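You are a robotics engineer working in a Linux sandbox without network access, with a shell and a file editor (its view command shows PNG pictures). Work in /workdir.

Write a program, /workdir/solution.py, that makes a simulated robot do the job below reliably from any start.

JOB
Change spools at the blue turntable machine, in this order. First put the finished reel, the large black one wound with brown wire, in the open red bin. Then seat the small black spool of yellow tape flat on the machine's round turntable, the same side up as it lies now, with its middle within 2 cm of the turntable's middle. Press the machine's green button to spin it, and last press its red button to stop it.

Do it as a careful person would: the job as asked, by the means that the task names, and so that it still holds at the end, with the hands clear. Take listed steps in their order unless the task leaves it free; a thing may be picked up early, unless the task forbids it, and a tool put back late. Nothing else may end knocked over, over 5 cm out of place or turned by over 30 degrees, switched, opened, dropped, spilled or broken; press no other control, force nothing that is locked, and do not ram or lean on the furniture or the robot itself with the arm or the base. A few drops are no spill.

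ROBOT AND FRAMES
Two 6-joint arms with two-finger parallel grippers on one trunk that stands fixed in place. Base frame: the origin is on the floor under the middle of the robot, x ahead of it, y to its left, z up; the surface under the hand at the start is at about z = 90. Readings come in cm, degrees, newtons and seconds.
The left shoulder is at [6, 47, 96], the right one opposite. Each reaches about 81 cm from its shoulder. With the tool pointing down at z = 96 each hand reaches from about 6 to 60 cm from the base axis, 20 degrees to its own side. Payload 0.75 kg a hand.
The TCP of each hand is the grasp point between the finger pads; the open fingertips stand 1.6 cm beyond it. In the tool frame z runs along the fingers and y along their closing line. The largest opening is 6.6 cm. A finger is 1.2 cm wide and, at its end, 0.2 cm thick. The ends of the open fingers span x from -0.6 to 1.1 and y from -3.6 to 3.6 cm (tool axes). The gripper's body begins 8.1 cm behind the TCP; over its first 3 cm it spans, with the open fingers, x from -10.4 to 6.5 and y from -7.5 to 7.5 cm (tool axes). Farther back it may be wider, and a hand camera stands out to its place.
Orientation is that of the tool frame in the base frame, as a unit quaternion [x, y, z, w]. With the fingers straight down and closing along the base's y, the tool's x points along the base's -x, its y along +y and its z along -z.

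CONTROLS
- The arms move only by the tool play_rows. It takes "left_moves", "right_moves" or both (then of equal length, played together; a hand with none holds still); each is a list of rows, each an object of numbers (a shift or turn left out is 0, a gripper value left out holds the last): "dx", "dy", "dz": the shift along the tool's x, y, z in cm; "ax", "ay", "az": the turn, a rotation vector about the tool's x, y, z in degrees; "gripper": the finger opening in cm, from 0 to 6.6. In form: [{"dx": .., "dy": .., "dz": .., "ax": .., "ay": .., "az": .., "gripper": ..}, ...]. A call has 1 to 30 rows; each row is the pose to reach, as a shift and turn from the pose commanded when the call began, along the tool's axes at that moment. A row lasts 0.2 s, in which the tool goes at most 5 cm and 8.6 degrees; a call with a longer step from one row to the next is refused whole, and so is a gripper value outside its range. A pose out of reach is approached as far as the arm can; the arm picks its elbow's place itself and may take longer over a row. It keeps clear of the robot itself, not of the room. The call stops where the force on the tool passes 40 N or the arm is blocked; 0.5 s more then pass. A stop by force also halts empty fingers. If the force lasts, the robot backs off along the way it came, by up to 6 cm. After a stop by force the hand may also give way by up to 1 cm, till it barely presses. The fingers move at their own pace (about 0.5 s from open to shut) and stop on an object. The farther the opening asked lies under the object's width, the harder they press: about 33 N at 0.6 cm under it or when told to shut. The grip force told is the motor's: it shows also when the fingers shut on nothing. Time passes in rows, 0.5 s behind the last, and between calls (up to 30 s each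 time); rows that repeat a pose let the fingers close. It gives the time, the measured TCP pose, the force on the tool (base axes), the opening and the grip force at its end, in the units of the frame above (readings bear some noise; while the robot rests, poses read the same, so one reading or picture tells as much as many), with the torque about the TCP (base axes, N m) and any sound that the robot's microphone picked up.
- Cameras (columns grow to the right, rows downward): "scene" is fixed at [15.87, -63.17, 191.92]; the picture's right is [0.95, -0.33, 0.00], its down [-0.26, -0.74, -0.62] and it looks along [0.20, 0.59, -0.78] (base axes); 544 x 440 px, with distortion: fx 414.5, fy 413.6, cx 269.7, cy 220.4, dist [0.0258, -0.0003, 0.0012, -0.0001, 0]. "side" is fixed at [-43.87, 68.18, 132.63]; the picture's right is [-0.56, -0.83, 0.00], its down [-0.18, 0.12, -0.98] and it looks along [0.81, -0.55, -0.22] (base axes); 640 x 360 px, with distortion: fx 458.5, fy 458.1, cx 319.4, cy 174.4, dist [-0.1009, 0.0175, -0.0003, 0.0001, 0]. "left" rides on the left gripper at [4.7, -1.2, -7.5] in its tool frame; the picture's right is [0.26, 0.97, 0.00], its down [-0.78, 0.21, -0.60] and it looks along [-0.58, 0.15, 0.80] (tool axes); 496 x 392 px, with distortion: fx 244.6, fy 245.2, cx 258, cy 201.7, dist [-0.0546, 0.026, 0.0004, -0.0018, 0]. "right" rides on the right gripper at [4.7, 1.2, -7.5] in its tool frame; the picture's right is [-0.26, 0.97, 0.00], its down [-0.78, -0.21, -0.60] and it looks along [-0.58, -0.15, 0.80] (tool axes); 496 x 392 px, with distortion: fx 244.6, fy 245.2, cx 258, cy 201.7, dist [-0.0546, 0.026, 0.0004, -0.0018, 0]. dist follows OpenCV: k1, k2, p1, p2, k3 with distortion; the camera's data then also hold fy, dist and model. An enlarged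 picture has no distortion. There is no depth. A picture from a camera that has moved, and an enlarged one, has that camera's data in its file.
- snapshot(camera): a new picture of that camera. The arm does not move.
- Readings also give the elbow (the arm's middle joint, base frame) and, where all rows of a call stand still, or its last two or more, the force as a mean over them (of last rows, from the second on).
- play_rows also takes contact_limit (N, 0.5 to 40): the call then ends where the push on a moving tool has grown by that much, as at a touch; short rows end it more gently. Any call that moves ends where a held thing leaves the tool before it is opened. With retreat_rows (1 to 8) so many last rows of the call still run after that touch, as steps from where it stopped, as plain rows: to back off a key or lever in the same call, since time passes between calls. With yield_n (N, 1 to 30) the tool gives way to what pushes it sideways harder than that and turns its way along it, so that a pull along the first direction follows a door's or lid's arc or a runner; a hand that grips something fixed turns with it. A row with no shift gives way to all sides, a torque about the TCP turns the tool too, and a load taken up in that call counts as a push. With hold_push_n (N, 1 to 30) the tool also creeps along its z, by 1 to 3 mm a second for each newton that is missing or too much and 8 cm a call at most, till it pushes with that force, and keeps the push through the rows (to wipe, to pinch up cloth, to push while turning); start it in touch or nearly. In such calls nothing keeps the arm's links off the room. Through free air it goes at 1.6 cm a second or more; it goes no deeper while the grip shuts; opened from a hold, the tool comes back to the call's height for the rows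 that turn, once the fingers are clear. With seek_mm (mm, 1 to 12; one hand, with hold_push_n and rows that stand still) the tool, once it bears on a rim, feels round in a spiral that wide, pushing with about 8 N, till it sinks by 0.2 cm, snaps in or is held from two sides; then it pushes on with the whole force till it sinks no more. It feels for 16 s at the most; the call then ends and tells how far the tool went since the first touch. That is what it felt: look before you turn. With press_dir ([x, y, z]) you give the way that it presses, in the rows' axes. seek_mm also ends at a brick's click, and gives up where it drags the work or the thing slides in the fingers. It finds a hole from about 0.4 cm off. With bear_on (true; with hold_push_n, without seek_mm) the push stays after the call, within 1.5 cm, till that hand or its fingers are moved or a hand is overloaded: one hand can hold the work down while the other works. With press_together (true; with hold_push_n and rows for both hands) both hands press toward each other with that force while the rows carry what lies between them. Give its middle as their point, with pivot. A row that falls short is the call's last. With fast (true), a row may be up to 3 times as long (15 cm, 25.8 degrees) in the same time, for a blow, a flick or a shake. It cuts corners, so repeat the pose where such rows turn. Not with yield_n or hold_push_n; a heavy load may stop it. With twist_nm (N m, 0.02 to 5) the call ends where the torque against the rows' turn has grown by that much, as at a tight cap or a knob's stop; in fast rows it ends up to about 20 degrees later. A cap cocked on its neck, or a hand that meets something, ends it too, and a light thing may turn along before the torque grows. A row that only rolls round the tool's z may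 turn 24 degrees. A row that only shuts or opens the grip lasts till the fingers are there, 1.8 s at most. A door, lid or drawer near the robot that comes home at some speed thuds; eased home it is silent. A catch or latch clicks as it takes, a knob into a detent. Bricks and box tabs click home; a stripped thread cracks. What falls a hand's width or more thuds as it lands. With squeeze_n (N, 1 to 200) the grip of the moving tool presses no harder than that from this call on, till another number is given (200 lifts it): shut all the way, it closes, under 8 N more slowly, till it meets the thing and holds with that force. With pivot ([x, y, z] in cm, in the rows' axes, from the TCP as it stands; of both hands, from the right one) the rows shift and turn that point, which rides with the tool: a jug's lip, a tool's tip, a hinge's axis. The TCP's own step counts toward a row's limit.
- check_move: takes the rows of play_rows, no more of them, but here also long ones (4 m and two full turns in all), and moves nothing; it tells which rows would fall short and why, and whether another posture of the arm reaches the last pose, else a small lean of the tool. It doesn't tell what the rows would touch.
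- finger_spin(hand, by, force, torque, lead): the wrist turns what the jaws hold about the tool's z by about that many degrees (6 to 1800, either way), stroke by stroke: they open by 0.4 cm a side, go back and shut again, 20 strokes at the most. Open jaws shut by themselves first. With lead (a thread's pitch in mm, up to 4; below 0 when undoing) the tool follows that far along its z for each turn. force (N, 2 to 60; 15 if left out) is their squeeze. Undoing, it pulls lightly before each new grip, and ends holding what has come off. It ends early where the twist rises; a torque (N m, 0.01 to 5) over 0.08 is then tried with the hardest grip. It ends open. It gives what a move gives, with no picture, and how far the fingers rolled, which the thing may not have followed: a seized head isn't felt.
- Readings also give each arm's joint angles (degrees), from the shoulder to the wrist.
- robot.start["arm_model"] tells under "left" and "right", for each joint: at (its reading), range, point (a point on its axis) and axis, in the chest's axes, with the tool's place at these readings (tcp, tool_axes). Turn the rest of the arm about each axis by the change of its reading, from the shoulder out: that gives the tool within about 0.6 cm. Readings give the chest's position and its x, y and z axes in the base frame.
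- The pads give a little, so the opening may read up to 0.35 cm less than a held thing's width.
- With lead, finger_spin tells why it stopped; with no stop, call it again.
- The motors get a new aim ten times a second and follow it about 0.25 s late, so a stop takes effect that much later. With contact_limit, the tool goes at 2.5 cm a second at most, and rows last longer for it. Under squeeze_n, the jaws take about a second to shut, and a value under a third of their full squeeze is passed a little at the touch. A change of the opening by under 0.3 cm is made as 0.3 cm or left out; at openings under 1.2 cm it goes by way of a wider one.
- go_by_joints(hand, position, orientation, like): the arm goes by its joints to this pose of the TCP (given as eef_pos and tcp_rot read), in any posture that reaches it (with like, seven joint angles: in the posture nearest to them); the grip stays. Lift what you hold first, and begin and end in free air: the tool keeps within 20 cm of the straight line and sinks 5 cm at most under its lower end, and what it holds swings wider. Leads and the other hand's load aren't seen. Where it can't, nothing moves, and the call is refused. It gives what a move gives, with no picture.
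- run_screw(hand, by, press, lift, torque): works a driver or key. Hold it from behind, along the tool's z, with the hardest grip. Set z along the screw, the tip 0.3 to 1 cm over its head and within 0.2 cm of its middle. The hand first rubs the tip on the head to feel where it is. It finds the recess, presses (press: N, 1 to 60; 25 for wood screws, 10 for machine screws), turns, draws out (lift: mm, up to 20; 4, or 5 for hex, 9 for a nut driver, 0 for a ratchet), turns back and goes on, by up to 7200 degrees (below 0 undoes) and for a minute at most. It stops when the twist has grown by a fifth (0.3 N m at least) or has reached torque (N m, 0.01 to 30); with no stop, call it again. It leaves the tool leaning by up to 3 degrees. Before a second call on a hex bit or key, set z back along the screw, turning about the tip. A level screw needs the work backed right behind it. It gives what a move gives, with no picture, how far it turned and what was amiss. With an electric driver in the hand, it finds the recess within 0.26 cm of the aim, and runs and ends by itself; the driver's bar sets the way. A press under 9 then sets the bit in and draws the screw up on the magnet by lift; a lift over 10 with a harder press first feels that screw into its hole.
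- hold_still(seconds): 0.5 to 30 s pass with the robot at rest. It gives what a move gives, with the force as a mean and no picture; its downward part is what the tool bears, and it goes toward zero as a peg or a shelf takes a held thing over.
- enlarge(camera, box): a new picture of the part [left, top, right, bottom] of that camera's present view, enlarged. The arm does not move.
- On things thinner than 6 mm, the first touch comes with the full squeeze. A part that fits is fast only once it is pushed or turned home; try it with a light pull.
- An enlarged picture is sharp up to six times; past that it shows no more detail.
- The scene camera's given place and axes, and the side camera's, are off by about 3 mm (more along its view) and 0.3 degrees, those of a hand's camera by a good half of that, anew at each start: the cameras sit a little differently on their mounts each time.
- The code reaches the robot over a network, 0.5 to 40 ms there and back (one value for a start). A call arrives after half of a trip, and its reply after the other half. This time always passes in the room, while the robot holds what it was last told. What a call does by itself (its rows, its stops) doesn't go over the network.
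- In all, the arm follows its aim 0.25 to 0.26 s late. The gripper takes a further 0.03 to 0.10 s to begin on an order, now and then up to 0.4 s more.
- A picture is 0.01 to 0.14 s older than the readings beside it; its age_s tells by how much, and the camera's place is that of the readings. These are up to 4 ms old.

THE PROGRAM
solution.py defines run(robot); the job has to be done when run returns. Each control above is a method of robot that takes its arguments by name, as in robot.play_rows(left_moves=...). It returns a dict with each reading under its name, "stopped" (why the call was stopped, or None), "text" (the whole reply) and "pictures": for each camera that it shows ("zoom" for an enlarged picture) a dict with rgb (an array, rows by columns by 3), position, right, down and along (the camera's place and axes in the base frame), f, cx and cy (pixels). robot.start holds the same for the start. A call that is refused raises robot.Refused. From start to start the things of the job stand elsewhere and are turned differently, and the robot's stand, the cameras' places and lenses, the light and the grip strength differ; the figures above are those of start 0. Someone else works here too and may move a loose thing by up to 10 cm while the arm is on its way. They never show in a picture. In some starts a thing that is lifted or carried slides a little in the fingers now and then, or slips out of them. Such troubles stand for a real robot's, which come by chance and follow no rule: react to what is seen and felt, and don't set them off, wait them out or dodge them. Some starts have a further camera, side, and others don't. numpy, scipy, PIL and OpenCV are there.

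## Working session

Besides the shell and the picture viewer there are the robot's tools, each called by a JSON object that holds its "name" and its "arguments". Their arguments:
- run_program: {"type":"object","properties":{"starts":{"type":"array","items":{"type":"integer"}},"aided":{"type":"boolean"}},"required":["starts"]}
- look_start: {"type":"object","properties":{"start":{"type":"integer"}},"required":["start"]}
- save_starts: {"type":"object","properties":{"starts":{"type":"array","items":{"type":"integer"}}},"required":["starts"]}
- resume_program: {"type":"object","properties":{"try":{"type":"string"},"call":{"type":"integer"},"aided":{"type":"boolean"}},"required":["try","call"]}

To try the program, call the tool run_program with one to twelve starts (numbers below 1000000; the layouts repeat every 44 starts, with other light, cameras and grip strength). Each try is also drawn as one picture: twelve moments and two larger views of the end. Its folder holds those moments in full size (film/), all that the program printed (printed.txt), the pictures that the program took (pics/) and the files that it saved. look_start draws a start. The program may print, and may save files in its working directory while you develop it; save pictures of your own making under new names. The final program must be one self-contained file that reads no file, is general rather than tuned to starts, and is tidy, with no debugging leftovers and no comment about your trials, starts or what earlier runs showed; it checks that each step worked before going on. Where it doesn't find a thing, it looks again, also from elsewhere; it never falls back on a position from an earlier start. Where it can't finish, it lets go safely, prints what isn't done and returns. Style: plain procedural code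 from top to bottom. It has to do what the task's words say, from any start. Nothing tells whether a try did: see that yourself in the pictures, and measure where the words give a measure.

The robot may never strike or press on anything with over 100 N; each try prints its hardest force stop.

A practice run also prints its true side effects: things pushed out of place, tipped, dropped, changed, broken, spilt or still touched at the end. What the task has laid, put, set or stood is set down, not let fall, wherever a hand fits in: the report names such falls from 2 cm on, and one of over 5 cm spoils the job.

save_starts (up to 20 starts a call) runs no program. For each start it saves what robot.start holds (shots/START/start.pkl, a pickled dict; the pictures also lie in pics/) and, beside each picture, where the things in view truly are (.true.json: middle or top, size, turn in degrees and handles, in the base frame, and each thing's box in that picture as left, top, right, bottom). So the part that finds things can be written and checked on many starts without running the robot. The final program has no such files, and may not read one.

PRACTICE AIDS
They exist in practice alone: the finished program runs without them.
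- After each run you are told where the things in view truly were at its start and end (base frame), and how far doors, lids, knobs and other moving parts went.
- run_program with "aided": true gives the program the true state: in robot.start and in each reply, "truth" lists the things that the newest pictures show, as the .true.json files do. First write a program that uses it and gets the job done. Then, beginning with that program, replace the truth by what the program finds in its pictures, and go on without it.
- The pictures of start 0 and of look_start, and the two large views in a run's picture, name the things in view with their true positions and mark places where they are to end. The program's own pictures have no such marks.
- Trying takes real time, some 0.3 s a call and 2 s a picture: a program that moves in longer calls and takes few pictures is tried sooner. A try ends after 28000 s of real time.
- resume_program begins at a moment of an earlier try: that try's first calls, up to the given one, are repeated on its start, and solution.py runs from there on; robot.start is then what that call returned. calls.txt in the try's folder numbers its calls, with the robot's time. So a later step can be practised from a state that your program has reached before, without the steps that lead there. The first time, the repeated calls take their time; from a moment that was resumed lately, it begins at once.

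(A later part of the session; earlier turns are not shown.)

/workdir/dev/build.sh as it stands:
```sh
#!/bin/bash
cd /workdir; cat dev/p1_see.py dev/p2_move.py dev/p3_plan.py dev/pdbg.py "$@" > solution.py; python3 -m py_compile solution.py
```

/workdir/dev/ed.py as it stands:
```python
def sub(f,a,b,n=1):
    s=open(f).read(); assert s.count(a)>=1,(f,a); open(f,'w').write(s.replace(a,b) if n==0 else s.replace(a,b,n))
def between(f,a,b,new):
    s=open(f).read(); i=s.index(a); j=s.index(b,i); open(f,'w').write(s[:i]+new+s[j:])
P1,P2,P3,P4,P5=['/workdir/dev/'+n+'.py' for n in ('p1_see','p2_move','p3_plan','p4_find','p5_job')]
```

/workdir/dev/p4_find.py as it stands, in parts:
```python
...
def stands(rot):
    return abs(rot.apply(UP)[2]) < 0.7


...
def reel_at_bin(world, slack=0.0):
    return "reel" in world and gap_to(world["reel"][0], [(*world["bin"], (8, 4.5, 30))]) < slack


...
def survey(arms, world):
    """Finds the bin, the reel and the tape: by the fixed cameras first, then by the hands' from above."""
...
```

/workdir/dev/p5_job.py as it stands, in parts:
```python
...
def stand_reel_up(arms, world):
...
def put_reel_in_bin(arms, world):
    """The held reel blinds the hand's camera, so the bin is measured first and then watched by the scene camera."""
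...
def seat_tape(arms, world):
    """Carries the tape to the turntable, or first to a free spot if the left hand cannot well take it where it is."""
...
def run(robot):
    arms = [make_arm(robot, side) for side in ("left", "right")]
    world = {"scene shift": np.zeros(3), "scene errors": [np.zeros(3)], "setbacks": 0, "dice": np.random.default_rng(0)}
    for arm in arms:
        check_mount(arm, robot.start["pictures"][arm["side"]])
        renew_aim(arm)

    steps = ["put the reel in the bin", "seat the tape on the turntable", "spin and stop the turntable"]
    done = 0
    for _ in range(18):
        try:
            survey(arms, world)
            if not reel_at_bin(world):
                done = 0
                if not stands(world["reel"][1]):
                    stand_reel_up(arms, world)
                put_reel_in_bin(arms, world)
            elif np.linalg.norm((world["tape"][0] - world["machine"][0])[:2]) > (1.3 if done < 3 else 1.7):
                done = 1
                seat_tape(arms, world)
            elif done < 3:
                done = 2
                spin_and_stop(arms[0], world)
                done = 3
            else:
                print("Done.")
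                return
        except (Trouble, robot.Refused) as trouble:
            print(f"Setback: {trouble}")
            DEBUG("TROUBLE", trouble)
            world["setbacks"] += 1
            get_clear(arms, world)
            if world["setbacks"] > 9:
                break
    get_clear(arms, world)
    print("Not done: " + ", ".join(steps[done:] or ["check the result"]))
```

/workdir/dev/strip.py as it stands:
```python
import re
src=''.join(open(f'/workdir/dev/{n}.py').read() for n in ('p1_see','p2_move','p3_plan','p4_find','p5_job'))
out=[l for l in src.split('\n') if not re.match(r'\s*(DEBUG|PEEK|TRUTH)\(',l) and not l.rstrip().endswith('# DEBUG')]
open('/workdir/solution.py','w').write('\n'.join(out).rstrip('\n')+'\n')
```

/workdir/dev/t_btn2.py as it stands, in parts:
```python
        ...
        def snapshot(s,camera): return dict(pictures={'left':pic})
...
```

{"name": "run_program", "arguments": {"starts": [27,44,48,50,52,57,58,62,66,70,71,73], "aided": true}}

```text
start 27: the program ran to its end; ended at 186 s after 154 calls; force stops 0; side effects: none; picture: runs/024_start27/film.png
truly, at the start (base frame, cm): welding wire reel middle [41.2, -9.4, 93.0], turned 10.0 degrees; finished parts bin middle [33.0, -34.8, 93.7], turned -170.0 degrees; label tape middle [28.4, 2.2, 91.4], turned -97.0 degrees; wheel balancer table top top [60.0, 35.0, 101.7], turned -90.0 degrees; wheel balancer start button middle [31.2, 21.4, 95.0], slid to -0.0 (shut 0.0, open 0.4); wheel balancer stop button middle [31.2, 16.6, 95.0], slid to -0.0 (shut 0.0, open 0.4); wheel balancer table middle [60.0, 35.0, 101.1], turned to 0.0 degrees (shut 0.0, open 360.0); aero bench drawer middle [43.3, -30.0, 77.3], slid to 0.0 (shut 0.0, open 35.1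)
truly, at the end (base frame, cm): welding wire reel middle [33.4, -35.0, 95.3], turned 101.0 degrees; finished parts bin middle [33.0, -34.8, 93.7], turned -170.0 degrees; label tape middle [59.2, 34.4, 103.1], turned 51.0 degrees; wheel balancer table top top [60.0, 35.0, 101.7], turned 65.0 degrees; wheel balancer start button middle [31.2, 21.4, 95.0], slid to -0.0 (shut 0.0, open 0.4); wheel balancer stop button middle [31.2, 16.6, 95.0], slid to -0.0 (shut 0.0, open 0.4)
truly, parts that move: wheel balancer start button slides from 0 (shut) to 4 (open) mm: -0 at the start, -0 to 3.3 on the way, -0 at the end; wheel balancer stop button slides from 0 (shut) to 4 (open) mm: -0 at the start, -0 to 3.7 on the way, -0 at the end; wheel balancer table turns from 0 (shut) to 360 (open) degrees: 0 at the start, 0 to 1235.3 on the way, 1235.3 at the end; aero bench drawer slides from 0 (shut) to 351 (open) mm: 0 at the start, 0 to 0 on the way, 0 at the end
Done.

start 44: the program ran to its end; ended at 169 s after 138 calls; force stops 0; side effects: none; picture: runs/024_start44/film.png
truly, at the start (base frame, cm): welding wire reel middle [38.9, -23.1, 93.0], turned -127.0 degrees; finished parts bin middle [55.1, -42.0, 93.7], turned -110.0 degrees; label tape middle [37.6, -4.4, 91.4], turned -126.0 degrees; wheel balancer table top top [60.0, 35.0, 101.7], turned -90.0 degrees; wheel balancer start button middle [31.2, 21.4, 95.0], slid to -0.0 (shut 0.0, open 0.4); wheel balancer stop button middle [31.2, 16.6, 95.0], slid to -0.0 (shut 0.0, open 0.4); wheel balancer table middle [60.0, 35.0, 101.1], turned to 0.0 degrees (shut 0.0, open 360.0); aero bench drawer middle [43.3, -30.0, 77.3], slid to 0.0 (shut 0.0, open 35.1)
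truly, at the end (base frame, cm): welding wire reel middle [54.9, -42.1, 95.4], turned 160.0 degrees; finished parts bin middle [55.1, -42.0, 93.7], turned -110.0 degrees; label tape middle [60.2, 34.8, 103.1], turned 132.0 degrees; wheel balancer table top top [60.0, 35.0, 101.7], turned 131.0 degrees; wheel balancer start button middle [31.2, 21.4, 95.0], slid to -0.0 (shut 0.0, open 0.4); wheel balancer stop button middle [31.2, 16.6, 95.0], slid to -0.0 (shut 0.0, open 0.4)
truly, parts that move: wheel balancer start button slides from 0 (shut) to 4 (open) mm: -0 at the start, -0 to 3 on the way, -0 at the end; wheel balancer stop button slides from 0 (shut) to 4 (open) mm: -0 at the start, -0 to 3 on the way, -0 at the end; wheel balancer table turns from 0 (shut) to 360 (open) degrees: 0 at the start, -0.1 to 1300.8 on the way, 1300.8 at the end; aero bench drawer slides from 0 (shut) to 351 (open) mm: 0 at the start, 0 to 0 on the way, 0 at the end
Done.

start 48: the program ran to its end; ended at 183 s after 139 calls; force stops 0; side effects: none; picture: runs/024_start48/film.png
truly, at the start (base frame, cm): welding wire reel middle [51.7, -8.6, 93.0], turned 59.0 degrees; finished parts bin middle [60.9, -32.4, 93.7], turned 26.0 degrees; label tape middle [54.6, 5.9, 91.4], turned 157.0 degrees; wheel balancer table top top [75.0, 40.0, 101.7], turned -90.0 degrees; wheel balancer start button middle [46.2, 26.4, 95.0], slid to -0.0 (shut 0.0, open 0.4); wheel balancer stop button middle [46.2, 21.6, 95.0], slid to -0.0 (shut 0.0, open 0.4)
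truly, at the end (base frame, cm): welding wire reel middle [62.4, -31.4, 95.4], turned 114.0 degrees; finished parts bin middle [61.0, -32.4, 93.7], turned 26.0 degrees; label tape middle [75.4, 39.9, 103.1], turned 34.0 degrees; wheel balancer table top top [75.0, 40.0, 101.7], turned 164.0 degrees; wheel balancer start button middle [46.2, 26.4, 95.0], slid to -0.0 (shut 0.0, open 0.4); wheel balancer stop button middle [46.2, 21.6, 95.0], slid to -0.0 (shut 0.0, open 0.4)
truly, parts that move: wheel balancer start button slides from 0 (shut) to 4 (open) mm: -0 at the start, -0 to 4 on the way, -0 at the end; wheel balancer stop button slides from 0 (shut) to 4 (open) mm: -0 at the start, -0 to 4 on the way, -0 at the end; aero bench drawer slides from 0 (shut) to 351 (open) mm: 0 at the start, 0 to 0 on the way, 0 at the end; wheel balancer table turns from 0 (shut) to 360 (open) degrees: 0 at the start, -0.5 to 1333.8 on the way, 1333.8 at the end
Done.

start 50: the program ran to its end; ended at 182 s after 138 calls; force stops 0; side effects: none; picture: runs/024_start50/film.png
truly, at the start (base frame, cm): welding wire reel middle [51.8, -5.9, 93.0], turned 112.0 degrees; finished parts bin middle [42.6, -34.1, 93.7], turned -102.0 degrees; label tape middle [38.9, -3.2, 91.4], turned -84.0 degrees; wheel balancer table top top [70.0, 35.0, 101.7], turned -90.0 degrees; wheel balancer start button middle [41.2, 21.4, 95.0], slid to -0.0 (shut 0.0, open 0.4); wheel balancer stop button middle [41.2, 16.6, 95.0], slid to -0.0 (shut 0.0, open 0.4)
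truly, at the end (base frame, cm): welding wire reel middle [43.0, -33.8, 95.3], turned -14.0 degrees; finished parts bin middle [42.6, -34.1, 93.7], turned -102.0 degrees; label tape middle [70.8, 35.2, 103.1], turned 138.0 degrees; wheel balancer table top top [70.0, 35.0, 101.7], turned 124.0 degrees; wheel balancer start button middle [41.2, 21.4, 95.0], slid to -0.0 (shut 0.0, open 0.4); wheel balancer stop button middle [41.2, 16.6, 95.0], slid to -0.0 (shut 0.0, open 0.4)
truly, parts that move: wheel balancer start button slides from 0 (shut) to 4 (open) mm: -0 at the start, -0 to 2.9 on the way, -0 at the end; wheel balancer stop button slides from 0 (shut) to 4 (open) mm: -0 at the start, -0 to 2.6 on the way, -0 at the end; aero bench drawer slides from 0 (shut) to 351 (open) mm: 0 at the start, 0 to 0 on the way, 0 at the end; wheel balancer table turns from 0 (shut) to 360 (open) degrees: 0 at the start, 0 to 1293.5 on the way, 1293.5 at the end
Setback: the bin has moved
Done.

start 52: the program ran to its end; ended at 253 s after 192 calls; force stops 0; side effects: none; picture: runs/024_start52/film.png
truly, at the start (base frame, cm): welding wire reel middle [39.4, -11.3, 93.0], turned 1.0 degrees; finished parts bin middle [40.6, -45.7, 93.7], turned 35.0 degrees; label tape middle [44.3, 4.7, 91.4], turned 153.0 degrees; wheel balancer table top top [60.0, 35.0, 101.7], turned -90.0 degrees; wheel balancer start button middle [31.2, 21.4, 95.0], slid to -0.0 (shut 0.0, open 0.4); wheel balancer stop button middle [31.2, 16.6, 95.0], slid to -0.0 (shut 0.0, open 0.4); wheel balancer table middle [60.0, 35.0, 101.1], turned to 0.0 degrees (shut 0.0, open 360.0); aero bench drawer middle [43.3, -30.0, 77.3], slid to 0.0 (shut 0.0, open 35.1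)
truly, at the end (base frame, cm): welding wire reel middle [40.4, -45.6, 95.3], turned -56.0 degrees; finished parts bin middle [40.6, -45.7, 93.7], turned 35.0 degrees; label tape middle [60.0, 34.3, 103.1], turned 143.0 degrees; wheel balancer table top top [60.0, 35.0, 101.7], turned -169.0 degrees; wheel balancer start button middle [31.2, 21.4, 95.0], slid to -0.0 (shut 0.0, open 0.4); wheel balancer stop button middle [31.2, 16.6, 95.0], slid to -0.0 (shut 0.0, open 0.4)
truly, parts that move: wheel balancer start button slides from 0 (shut) to 4 (open) mm: -0 at the start, -0 to 4 on the way, -0 at the end; wheel balancer stop button slides from 0 (shut) to 4 (open) mm: -0 at the start, -0 to 3.4 on the way, -0 at the end; wheel balancer table turns from 0 (shut) to 360 (open) degrees: 0 at the start, 0 to 1360.7 on the way, 1360.7 at the end; aero bench drawer slides from 0 (shut) to 351 (open) mm: 0 at the start, 0 to 0 on the way, 0 at the end
Setback: the reel slipped out of the fingers
Done.

start 57: the program ran to its end; ended at 172 s after 143 calls; force stops 0; side effects: none; picture: runs/024_start57/film.png
truly, at the start (base frame, cm): welding wire reel middle [39.6, -5.1, 93.0], turned -46.0 degrees; finished parts bin middle [59.7, -22.1, 93.7], turned -72.0 degrees; label tape middle [48.1, 13.4, 91.4], turned -154.0 degrees; wheel balancer table top top [60.0, 45.0, 101.7], turned -90.0 degrees; wheel balancer start button middle [31.2, 31.4, 95.0], slid to -0.0 (shut 0.0, open 0.4); wheel balancer stop button middle [31.2, 26.6, 95.0], slid to -0.0 (shut 0.0, open 0.4); wheel balancer table middle [60.0, 45.0, 101.1], turned to 0.0 degrees (shut 0.0, open 360.0)
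truly, at the end (base frame, cm): welding wire reel middle [59.5, -21.3, 95.3], turned -161.0 degrees; finished parts bin middle [59.7, -22.1, 93.7], turned -72.0 degrees; label tape middle [60.8, 45.8, 103.1], turned 2.0 degrees; wheel balancer table top top [60.0, 45.0, 101.7], turned 104.0 degrees; wheel balancer start button middle [31.2, 31.4, 95.0], slid to -0.0 (shut 0.0, open 0.4); wheel balancer stop button middle [31.2, 26.6, 95.0], slid to -0.0 (shut 0.0, open 0.4); wing model middle [37.0, -95.2, 92.0], turned -90.0 degrees
truly, parts that move: wheel balancer start button slides from 0 (shut) to 4 (open) mm: -0 at the start, -0 to 2.6 on the way, -0 at the end; wheel balancer stop button slides from 0 (shut) to 4 (open) mm: -0 at the start, -0 to 2.6 on the way, -0 at the end; wheel balancer table turns from 0 (shut) to 360 (open) degrees: 0 at the start, 0 to 1274.4 on the way, 1274.4 at the end; aero bench drawer slides from 0 (shut) to 351 (open) mm: 0 at the start, 0 to 0 on the way, 0 at the end
Done.

start 58: the program ran to its end; ended at 168 s after 139 calls; force stops 0; side effects: none; picture: runs/024_start58/film.png
truly, at the start (base frame, cm): welding wire reel middle [57.9, -12.4, 93.0], turned 178.0 degrees; finished parts bin middle [57.7, -32.6, 93.7], turned 67.0 degrees; label tape middle [42.4, -1.8, 91.4], turned -152.0 degrees; wheel balancer table top top [70.0, 35.0, 101.7], turned -90.0 degrees; wheel balancer start button middle [41.2, 21.4, 95.0], slid to -0.0 (shut 0.0, open 0.4); wheel balancer stop button middle [41.2, 16.6, 95.0], slid to -0.0 (shut 0.0, open 0.4)
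truly, at the end (base frame, cm): welding wire reel middle [57.8, -33.0, 95.3], turned 156.0 degrees; finished parts bin middle [57.7, -32.6, 93.7], turned 67.0 degrees; label tape middle [70.6, 35.6, 103.1], turned 22.0 degrees; wheel balancer table top top [70.0, 35.0, 101.7], turned 84.0 degrees; wheel balancer start button middle [41.2, 21.4, 95.0], slid to -0.0 (shut 0.0, open 0.4); wheel balancer stop button middle [41.2, 16.6, 95.0], slid to -0.0 (shut 0.0, open 0.4)
truly, parts that move: wheel balancer start button slides from 0 (shut) to 4 (open) mm: -0 at the start, -0 to 4 on the way, -0 at the end; wheel balancer stop button slides from 0 (shut) to 4 (open) mm: -0 at the start, -0 to 4 on the way, -0 at the end; aero bench drawer slides from 0 (shut) to 351 (open) mm: 0 at the start, 0 to 0 on the way, 0 at the end; wheel balancer table turns from 0 (shut) to 360 (open) degrees: 0 at the start, 0 to 1254.1 on the way, 1254.1 at the end
Done.

start 62: the program ran to its end; ended at 213 s after 175 calls; force stops 0; side effects: none; picture: runs/024_start62/film.png
truly, at the start (base frame, cm): welding wire reel middle [39.8, -9.2, 93.0], turned 174.0 degrees; finished parts bin middle [46.4, -29.9, 93.7], turned -7.0 degrees; label tape middle [39.5, 15.2, 91.4], turned 33.0 degrees; wheel balancer table top top [60.0, 45.0, 101.7], turned -90.0 degrees; wheel balancer start button middle [31.2, 31.4, 95.0], slid to -0.0 (shut 0.0, open 0.4); wheel balancer stop button middle [31.2, 26.6, 95.0], slid to -0.0 (shut 0.0, open 0.4); wheel balancer table middle [60.0, 45.0, 101.1], turned to 0.0 degrees (shut 0.0, open 360.0)
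truly, at the end (base frame, cm): welding wire reel middle [46.5, -29.5, 95.4], turned -97.0 degrees; finished parts bin middle [46.4, -29.9, 93.7], turned -7.0 degrees; label tape middle [59.8, 45.3, 103.1], turned 175.0 degrees; wheel balancer table top top [60.0, 45.0, 101.7], turned 113.0 degrees; wheel balancer start button middle [31.2, 31.4, 95.0], slid to -0.0 (shut 0.0, open 0.4); wheel balancer stop button middle [31.2, 26.6, 95.0], slid to -0.0 (shut 0.0, open 0.4); wing model middle [37.0, -95.2, 92.0], turned -90.0 degrees
truly, parts that move: wheel balancer start button slides from 0 (shut) to 4 (open) mm: -0 at the start, -0 to 2.6 on the way, -0 at the end; wheel balancer stop button slides from 0 (shut) to 4 (open) mm: -0 at the start, -0 to 4 on the way, -0 at the end; wheel balancer table turns from 0 (shut) to 360 (open) degrees: 0 at the start, -1.9 to 1283.4 on the way, 1283.4 at the end; aero bench drawer slides from 0 (shut) to 351 (open) mm: 0 at the start, 0 to 0 on the way, 0 at the end
Done.

start 66: the program ran to its end; ended at 180 s after 145 calls; force stops 0; side effects: none; picture: runs/024_start66/film.png
truly, at the start (base frame, cm): welding wire reel middle [59.1, -8.9, 93.0], turned 7.0 degrees; finished parts bin middle [47.6, -23.8, 93.7], turned -70.0 degrees; label tape middle [44.1, 3.5, 91.4], turned -166.0 degrees; wheel balancer table top top [65.0, 40.0, 101.7], turned -90.0 degrees; wheel balancer start button middle [36.2, 26.4, 95.0], slid to -0.0 (shut 0.0, open 0.4); wheel balancer stop button middle [36.2, 21.6, 95.0], slid to -0.0 (shut 0.0, open 0.4); wheel balancer table middle [65.0, 40.0, 101.1], turned to 0.0 degrees (shut 0.0, open 360.0)
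truly, at the end (base frame, cm): welding wire reel middle [46.4, -24.3, 95.4], turned 20.0 degrees; finished parts bin middle [47.6, -23.8, 93.7], turned -70.0 degrees; label tape middle [65.1, 39.8, 103.1], turned -160.0 degrees; wheel balancer table top top [65.0, 40.0, 101.7], turned -75.0 degrees; wheel balancer start button middle [36.2, 26.4, 95.0], slid to -0.0 (shut 0.0, open 0.4); wheel balancer stop button middle [36.2, 21.6, 95.0], slid to -0.0 (shut 0.0, open 0.4)
truly, parts that move: wheel balancer start button slides from 0 (shut) to 4 (open) mm: -0 at the start, -0 to 3.7 on the way, -0 at the end; wheel balancer stop button slides from 0 (shut) to 4 (open) mm: -0 at the start, -0 to 2.7 on the way, -0 at the end; wheel balancer table turns from 0 (shut) to 360 (open) degrees: 0 at the start, -1.9 to 1455.1 on the way, 1455.1 at the end; aero bench drawer slides from 0 (shut) to 351 (open) mm: 0 at the start, 0 to 0 on the way, 0 at the end
Done.

start 70: the program ran to its end; ended at 312 s after 215 calls; force stops 0; side effects: none; picture: runs/024_start70/film.png
truly, at the start (base frame, cm): welding wire reel middle [49.2, -25.0, 93.0], turned -31.0 degrees; finished parts bin middle [61.2, -44.8, 93.7], turned -178.0 degrees; label tape middle [66.3, -7.9, 91.4], turned -61.0 degrees; wheel balancer table top top [70.0, 35.0, 101.7], turned -90.0 degrees; wheel balancer start button middle [41.2, 21.4, 95.0], slid to -0.0 (shut 0.0, open 0.4); wheel balancer stop button middle [41.2, 16.6, 95.0], slid to -0.0 (shut 0.0, open 0.4)
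truly, at the end (base frame, cm): welding wire reel middle [59.8, -44.8, 95.3], turned -90.0 degrees; finished parts bin middle [61.2, -44.8, 93.7], turned -178.0 degrees; label tape middle [69.5, 34.6, 103.1], turned -7.0 degrees; wheel balancer table top top [70.0, 35.0, 101.7], turned -107.0 degrees; wheel balancer start button middle [41.2, 21.4, 95.0], slid to -0.0 (shut 0.0, open 0.4); wheel balancer stop button middle [41.2, 16.6, 95.0], slid to -0.0 (shut 0.0, open 0.4)
truly, parts that move: wheel balancer start button slides from 0 (shut) to 4 (open) mm: -0 at the start, -0 to 4 on the way, -0 at the end; wheel balancer stop button slides from 0 (shut) to 4 (open) mm: -0 at the start, -0 to 2.7 on the way, -0 at the end; aero bench drawer slides from 0 (shut) to 351 (open) mm: 0 at the start, 0 to 0 on the way, 0 at the end; wheel balancer table turns from 0 (shut) to 360 (open) degrees: 0 at the start, -0.3 to 1422.9 on the way, 1422.9 at the end
Setback: the reel has moved
Setback: the tape slipped out of the fingers
Setback: the tape slipped out of the fingers
Done.

start 71: the program ran to its end; ended at 182 s after 152 calls; force stops 0; side effects: none; picture: runs/024_start71/film.png
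truly, at the start (base frame, cm): welding wire reel middle [41.2, -9.4, 93.0], turned 10.0 degrees; finished parts bin middle [33.0, -34.8, 93.7], turned -170.0 degrees; label tape middle [28.4, 2.2, 91.4], turned -97.0 degrees; wheel balancer table top top [60.0, 35.0, 101.7], turned -90.0 degrees; wheel balancer start button middle [31.2, 21.4, 95.0], slid to -0.0 (shut 0.0, open 0.4); wheel balancer stop button middle [31.2, 16.6, 95.0], slid to -0.0 (shut 0.0, open 0.4); wheel balancer table middle [60.0, 35.0, 101.1], turned to 0.0 degrees (shut 0.0, open 360.0); aero bench drawer middle [43.3, -30.0, 77.3], slid to 0.0 (shut 0.0, open 35.1)
truly, at the end (base frame, cm): welding wire reel middle [33.2, -34.5, 95.3], turned 101.0 degrees; finished parts bin middle [33.0, -34.8, 93.7], turned -170.0 degrees; label tape middle [59.5, 35.3, 103.1], turned -146.0 degrees; wheel balancer table top top [60.0, 35.0, 101.7], turned -122.0 degrees; wheel balancer start button middle [31.2, 21.4, 95.0], slid to -0.0 (shut 0.0, open 0.4); wheel balancer stop button middle [31.2, 16.6, 95.0], slid to -0.0 (shut 0.0, open 0.4)
truly, parts that move: wheel balancer start button slides from 0 (shut) to 4 (open) mm: -0 at the start, -0 to 4 on the way, -0 at the end; wheel balancer stop button slides from 0 (shut) to 4 (open) mm: -0 at the start, -0 to 2.9 on the way, -0 at the end; wheel balancer table turns from 0 (shut) to 360 (open) degrees: 0 at the start, 0 to 1407.7 on the way, 1407.7 at the end; aero bench drawer slides from 0 (shut) to 351 (open) mm: 0 at the start, 0 to 0 on the way, 0 at the end
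Done.

start 73: the program ran to its end; ended at 182 s after 136 calls; force stops 0; side effects: none; picture: runs/024_start73/film.png
truly, at the start (base frame, cm): welding wire reel middle [49.9, 9.5, 93.0], turned -68.0 degrees; finished parts bin middle [66.8, -25.6, 93.7], turned -178.0 degrees; label tape middle [69.7, 14.3, 91.4], turned 76.0 degrees; wheel balancer table top top [65.0, 50.0, 101.7], turned -90.0 degrees; wheel balancer start button middle [36.2, 36.4, 95.0], slid to -0.0 (shut 0.0, open 0.4); wheel balancer stop button middle [36.2, 31.6, 95.0], slid to -0.0 (shut 0.0, open 0.4); wheel balancer table middle [65.0, 50.0, 101.1], turned to 0.0 degrees (shut 0.0, open 360.0)
truly, at the end (base frame, cm): welding wire reel middle [66.2, -28.5, 95.4], turned -101.0 degrees; finished parts bin middle [66.5, -25.7, 93.7], turned -179.0 degrees; label tape middle [65.0, 49.8, 103.1], turned -11.0 degrees; wheel balancer table top top [65.0, 50.0, 101.7], turned -179.0 degrees; wheel balancer start button middle [36.2, 36.4, 95.0], slid to -0.0 (shut 0.0, open 0.4); wheel balancer stop button middle [36.2, 31.6, 95.0], slid to -0.0 (shut 0.0, open 0.4); wing model middle [42.0, -90.2, 92.0], turned -90.0 degrees
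truly, parts that move: wheel balancer start button slides from 0 (shut) to 4 (open) mm: -0 at the start, -0 to 3.6 on the way, -0 at the end; wheel balancer stop button slides from 0 (shut) to 4 (open) mm: -0 at the start, -0 to 3 on the way, -0 at the end; wheel balancer table turns from 0 (shut) to 360 (open) degrees: 0 at the start, 0 to 1351.4 on the way, 1351.4 at the end; aero bench drawer slides from 0 (shut) to 351 (open) mm: 0 at the start, 0 to 0 on the way, 0 at the end
Done.
```

```bash
cd /workdir && ls runs/024_start70 runs/024_start70/pics | grep -v "png\|[0-9]_[a-z]*.json" | head; grep -n "^shift\|TROUBLE\|grip \|load\|offset\|bench tape\|plate" runs/024_start70/log.txt | tail -42 | cut -c1-170; grep -B6 "tape slipped" runs/024_start70/log.txt | cut -c1-170
```

```text
runs/024_start70:
calls.txt
film
log.txt
pics
printed.txt
solution.py

runs/024_start70/pics:
9:  bench tape [65.43 -7.3  91.37] 0 False 1.0
12:wall grip right 0.0 0.6694088263567893 [ 0.27 -2.9   3.2 ]
23:  grip 0 3.87 32.9 [ 46.42 -25.95  96.23]
25:  load [ 0.21 -3.06  3.12] [ 0. -0. -1.] 0.95 [0. 0. 0.]
28:  load [ 0.35 -3.08  3.23] [-0.04 -0.   -1.  ] 0.91 [0. 0. 0.]
47:TROUBLE the reel has moved
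52:  bench tape [66.2  -8.01 91.37] 0 False 0.98
72:  grip 0 5.97 33.6 [ 39.42 -31.73  99.16]
74:  load [ 0.24 -0.12  4.24] [-0.  1. -0.] 0.88 [0. 0. 0.]
76:  load [ 0.2  -0.05  4.25] [-0.    1.   -0.01] 0.92 [0. 0. 0.]
94:  grip 6.6 6.6 0.0 [ 59.45 -44.51  99.45]
100:  bench tape [66.   -8.03 91.37] 0 False 0.99
103:shift right [42.79 -7.36 91.4 ] cost 14.7 direct 291.5 tilt 52
119:  grip 0 6.17 32.9 [67.26 -9.04 91.83]
121:  load [ 0.53 -0.16  0.76] [-0.79 -0.   -0.62] 0.74 [2. 0. 2.]
122:offset [ 1.45 -0.81 -0.  ]
124:  load [ 0.6  -0.11  1.01] [-0.82 -0.02 -0.57] 0.84 [0. 0. 1.]
130:  grip 6.6 6.6 0.1 [43.61 -8.46 93.26]
136:  bench tape [42.43 -8.08 91.38] -1 False 1.0
141:shift left [ 69.9   34.47 103.1 ] cost 7.7 direct 7.7 tilt 46
151:  grip 0 6.21 32.7 [41.93 -8.13 92.41]
153:  load [0.51 0.   0.9 ] [-0.71  0.   -0.71] 0.98 [0. 0. 0.]
154:offset [-0.34 -0.23 -0.  ]
157:TROUBLE the tape slipped out of the fingers
162:  bench tape [42.66 -4.62 91.39] -1 False 0.99
165:shift left [ 69.79  34.31 103.1 ] cost 7.9 direct 7.9 tilt 46
175:  grip 0 6.28 32.8 [42.05 -4.62 92.4 ]
177:  load [ 0.28 -0.02  1.02] [-0.71  0.01 -0.71] 0.94 [0. 0. 0.]
178:offset [-0.23 -0.19  0.  ]
181:TROUBLE the tape slipped out of the fingers
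186:  bench tape [45.89 -2.38 91.4 ] -2 False 0.97
189:shift left [ 69.67  34.28 103.1 ] cost 10.3 direct 10.3 tilt 46
198:  grip 0 6.23 33.2 [45.51 -2.54 92.29]
200:  load [0.15 0.02 0.9 ] [-0.71  0.01 -0.71] 0.9 [0. 0. 0.]
201:offset [-0.01 -0.19  0.  ]
203:  load [0.2  0.05 0.81] [-0.71  0.01 -0.7 ] 0.97 [0. 0. 0.]
212:  grip 6.6 6.6 0.1 [ 69.15  34.12 103.98]
218:  bench tape [ 87.3 -22.5  91.4] -2 False 0.17
220:  plate [ 69.78  34.2  101.53] [-0.06  0.62 -0.46] 0.83 [ 69.53  33.63 102.93] 0.97
244:  bench tape [ 87.28 -22.5   91.4 ] -2 False 0.18
246:  plate [ 69.79  34.22 101.53] [-0.09  0.67 -0.49] 0.82 [ 69.4   33.75 102.94] 0.98
  grip 0 6.21 32.7 [41.93 -8.13 92.41]
  move left [41.93 -8.13 94.41] err [-0.1   0.01 -0.6 ] [ 0.3  0.4 -0.1] [0.6, 0.5, -9.9] 53.0
  load [0.51 0.   0.9 ] [-0.71  0.   -0.71] 0.98 [0. 0. 0.]
offset [-0.34 -0.23 -0.  ]
  travel left [ 69.45  34.41 107.16] h 112.0 7.0 0.0 6.0 short 0.0 gap 1.1 [-12.  41.  46.   2.  46.  -2.]
  STOP stopped in row 6 (left hand): the held thing left the tool; the commanded pose is now the measured one [2.1, -2.0, 2.6] [ 43.52  -2.84 104.89]
TROUBLE the tape slipped out of the fingers
--
  grip 0 6.28 32.8 [42.05 -4.62 92.4 ]
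  move left [42.05 -4.62 94.4 ] err [ 0.14  0.06 -0.3 ] [0.2 0.1 0.4] [-0.3, 0.2, -9.3] 51.8
  load [ 0.28 -0.02  1.02] [-0.71  0.01 -0.71] 0.94 [0. 0. 0.]
offset [-0.23 -0.19  0.  ]
  travel left [ 69.4   34.26 107.16] h 112.0 0.0 0.0 6.0 short 0.0 gap 1.5 [-12.  41.  46.   2.  45.  -3.]
  STOP stopped in row 7 (left hand): the held thing left the tool; the commanded pose is now the measured one [1.1, -0.6, 1.9] [ 46.15  -0.82 108.08]
TROUBLE the tape slipped out of the fingers
```

View /workdir/runs/024_start70/film.png

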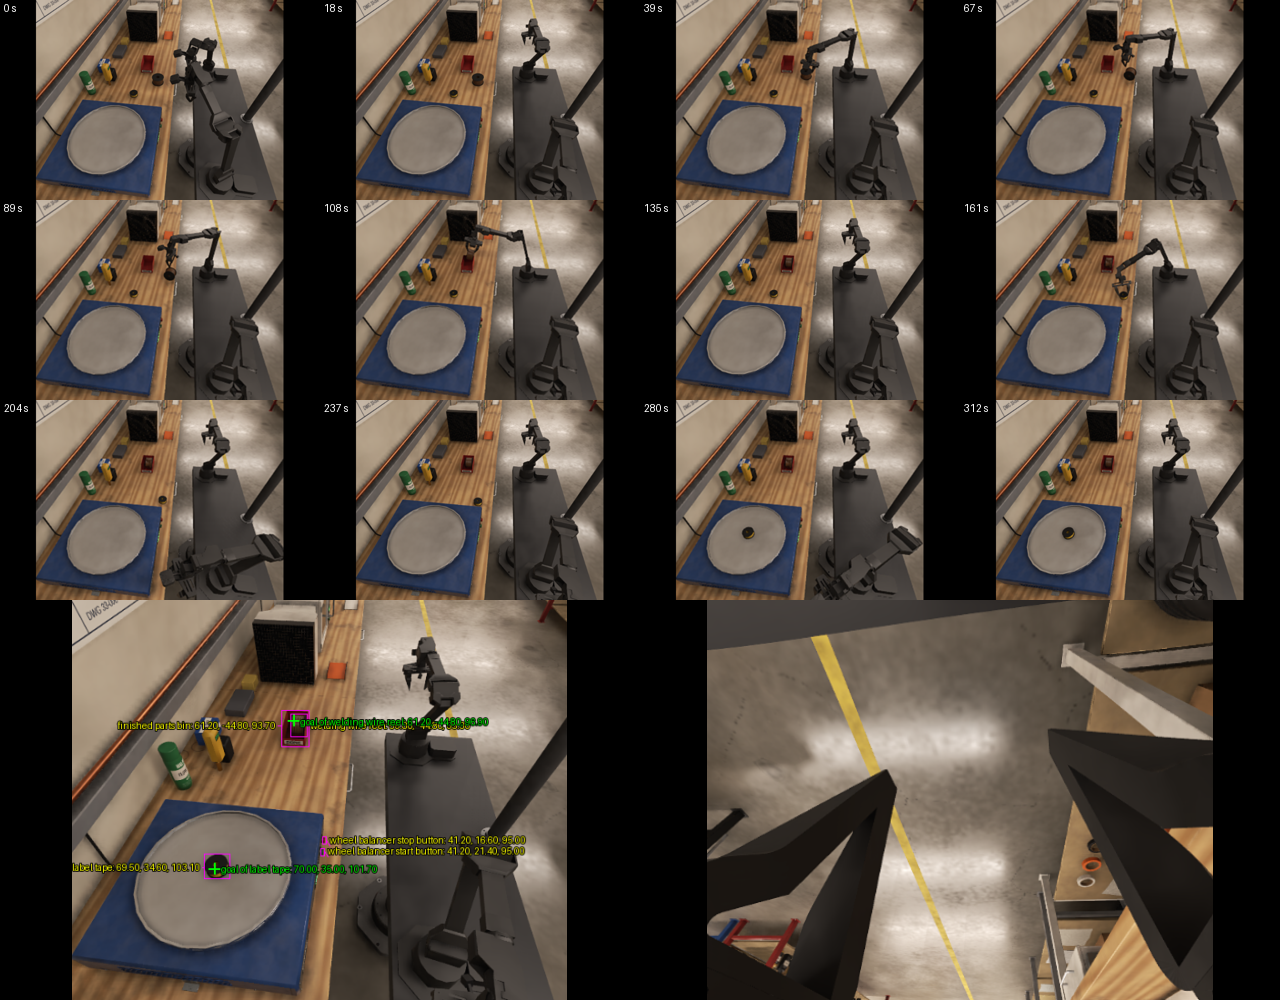

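```bash
cd /workdir && tail -2 runs/024_start70/calls.txt; cat > solution.py <<'EOF'
def run(robot):
    for t in robot.snapshot(camera="scene")["truth"]:
        if t["name"] in ("label tape", "welding wire reel"):
            print(t)
EOF
```

```text
214 312.1 s enlarge
215 312.2 s snapshot
```

{"name": "resume_program", "arguments": {"try": "024_start70", "call": 214, "aided": true}}

```text
start 70: the program ran to its end; ended at 312 s after 1 calls; force stops 0; side effects: none; picture: runs/025_start70/film.png
truly, at the start (base frame, cm): welding wire reel middle [49.2, -25.0, 93.0], turned -31.0 degrees; finished parts bin middle [61.2, -44.8, 93.7], turned -178.0 degrees; label tape middle [66.3, -7.9, 91.4], turned -61.0 degrees; wheel balancer table top top [70.0, 35.0, 101.7], turned -90.0 degrees; wheel balancer start button middle [41.2, 21.4, 95.0], slid to -0.0 (shut 0.0, open 0.4); wheel balancer stop button middle [41.2, 16.6, 95.0], slid to -0.0 (shut 0.0, open 0.4)
truly, at the end (base frame, cm): welding wire reel middle [59.8, -44.8, 95.3], turned -90.0 degrees; finished parts bin middle [61.2, -44.8, 93.7], turned -178.0 degrees; label tape middle [69.5, 34.6, 103.1], turned -7.0 degrees; wheel balancer table top top [70.0, 35.0, 101.7], turned -107.0 degrees; wheel balancer start button middle [41.2, 21.4, 95.0], slid to -0.0 (shut 0.0, open 0.4); wheel balancer stop button middle [41.2, 16.6, 95.0], slid to -0.0 (shut 0.0, open 0.4)
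truly, parts that move: wheel balancer start button slides from 0 (shut) to 4 (open) mm: -0 at the start, -0 to 4 on the way, -0 at the end; wheel balancer stop button slides from 0 (shut) to 4 (open) mm: -0 at the start, -0 to 2.7 on the way, -0 at the end; aero bench drawer slides from 0 (shut) to 351 (open) mm: 0 at the start, 0 to 0 on the way, 0 at the end; wheel balancer table turns from 0 (shut) to 360 (open) degrees: 0 at the start, -0.3 to 1422.9 on the way, 1422.9 at the end
{'name': 'welding wire reel', 'centre': [59.8, -44.8, 95.3], 'size': [10.0, 9.8, 6.0], 'yaw': -90.0, 'tilt': 91, 'foot_top_z': [88.3, 102.3]}
{'name': 'label tape', 'centre': [69.5, 34.6, 103.1], 'size': [6.4, 6.2, 2.8], 'yaw': -7.0, 'tilt': 0, 'foot_top_z': [101.7, 104.5]}
```

```bash
cd /workdir && cat > /tmp/e.py <<'EOF'
import sys; sys.path.insert(0,'/workdir/dev')
from ed import *
s=open(P1).read()
open(P1,'w').write('''"""Changes spools at the turntable machine: reel into the bin, tape onto the turntable, green button, red button.

The fixed cameras find the things, and a hand's camera steers that hand over the last centimetres.
After each step the bench is surveyed anew, and the first step that is not yet done comes next.
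"""
'''+s)
between(P5,'''    done = 0
    for _ in range(18):''','''            elif done < 3:''','''    done = seatings = 0
    for _ in range(24):
        try:
            survey(arms, world)
            off_middle = np.linalg.norm((world["tape"][0] - world["machine"][0])[:2])
            if not reel_at_bin(world):
                done = 0
                if not stands(world["reel"][1]):
                    stand_reel_up(arms, world)
                put_reel_in_bin(arms, world)
            elif off_middle > (min(1.2 + 0.1 * seatings, 1.7) if done < 3 else 1.7):
                done = 1
                seat_tape(arms, world)
                seatings += 1
''')
sub(P5,'if world["setbacks"] > 9:','if world["setbacks"] > 11:')
EOF
python3 /tmp/e.py; dev/build.sh dev/p4_find.py dev/p5_job.py && timeout 300 python3 dev/mock.py 0 26 && python3 dev/strip.py && python3 -m py_compile solution.py; awk 'length>120{print FILENAME":"NR": "length}' solution.py; grep -n -i "debug\|peek\|truth\|open(\|import \|trial\|run_\|practice" solution.py; grep -n "#" solution.py | grep -v "# -----"; sed -n '/^def run/,$p' solution.py; sed -n '/^def renew_aim/,/^def true_rot/p' solution.py; wc -l solution.py
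```

```text
Done.
0 calls 73 secs 5.8
Done.
26 calls 92 secs 7.5
6:import cv2
7:import numpy as np
8:from scipy.interpolate import interp1d
9:from scipy.ndimage import map_coordinates
10:from scipy.spatial.transform import Rotation
13:# A shape is a list of convex parts, each with the kind of its surface.
18:# Rings in a picture, as shares of an outline's size, and how much the shape's colour counts on each.
87:# The buttons within their pair, from a button to its lamp, and from the middle of the plate to the pair.
93:# One finger in the tool frame, y counted from its gripping edge: sections from the tip upward.
312:# Command minus reading of each joint at rest (degrees), after turning down and after turning up,
313:# and what the arm's weight adds to it as the upper arm leans out.
509:# Balls (x, y, z, radius) that hold a finger, counted from its gripping edge, and the rest of the hand.
630:# The world holds each thing's place and turn under its name.
818:# A grip is told by the load that it gives: the thing's place and turn in the tool frame.
928:# The reel is wider than the fingers open and than the bin is inside, but less thick than either:
929:# it is taken by the wall of its hub, stood on its rims, and taken again across its faces.
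1001:    # The hub's finger comes out level and in short steps, or it would drag the reel along.
1096:    # The error with which the hand has found the tape holds at the goal too, the more so the nearer that is.
def run(robot):
    arms = [make_arm(robot, side) for side in ("left", "right")]
    world = {"scene shift": np.zeros(3), "scene errors": [np.zeros(3)], "setbacks": 0, "dice": np.random.default_rng(0)}
    for arm in arms:
        check_mount(arm, robot.start["pictures"][arm["side"]])
        renew_aim(arm)

    steps = ["put the reel in the bin", "seat the tape on the turntable", "spin and stop the turntable"]
    done = seatings = 0
    for _ in range(24):
        try:
            survey(arms, world)
            off_middle = np.linalg.norm((world["tape"][0] - world["machine"][0])[:2])
            if not reel_at_bin(world):
                done = 0
                if not stands(world["reel"][1]):
                    stand_reel_up(arms, world)
                put_reel_in_bin(arms, world)
            elif off_middle > (min(1.2 + 0.1 * seatings, 1.7) if done < 3 else 1.7):
                done = 1
                seat_tape(arms, world)
                seatings += 1
            elif done < 3:
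                done = 2
                spin_and_stop(arms[0], world)
                done = 3
            else:
                print("Done.")
                return
        except (Trouble, robot.Refused) as trouble:
            print(f"Setback: {trouble}")
            world["setbacks"] += 1
            get_clear(arms, world)
            if world["setbacks"] > 11:
                break
    get_clear(arms, world)
    print("Not done: " + ", ".join(steps[done:] or ["check the result"]))
def renew_aim(arm):
    """Commands the present pose outright, so that the pose from which rows count is known exactly."""
    arm["aim"] = arm["pos"], arm["read_rot"]
    try:
        take_readings(arm, arm["robot"].go_by_joints(hand=arm["side"], position=arm["pos"].tolist(),
                                                     orientation=arm["read_rot"].as_quat().tolist()))
    except arm["robot"].Refused:
        pass


def true_rot(arm):
1187 solution.py
```

```bash
cd /workdir && cp solution.py dev/final_v1.py && md5sum solution.py
```

```text
88dd33f4d89051bb63a9ed6152d013d7  solution.py
```

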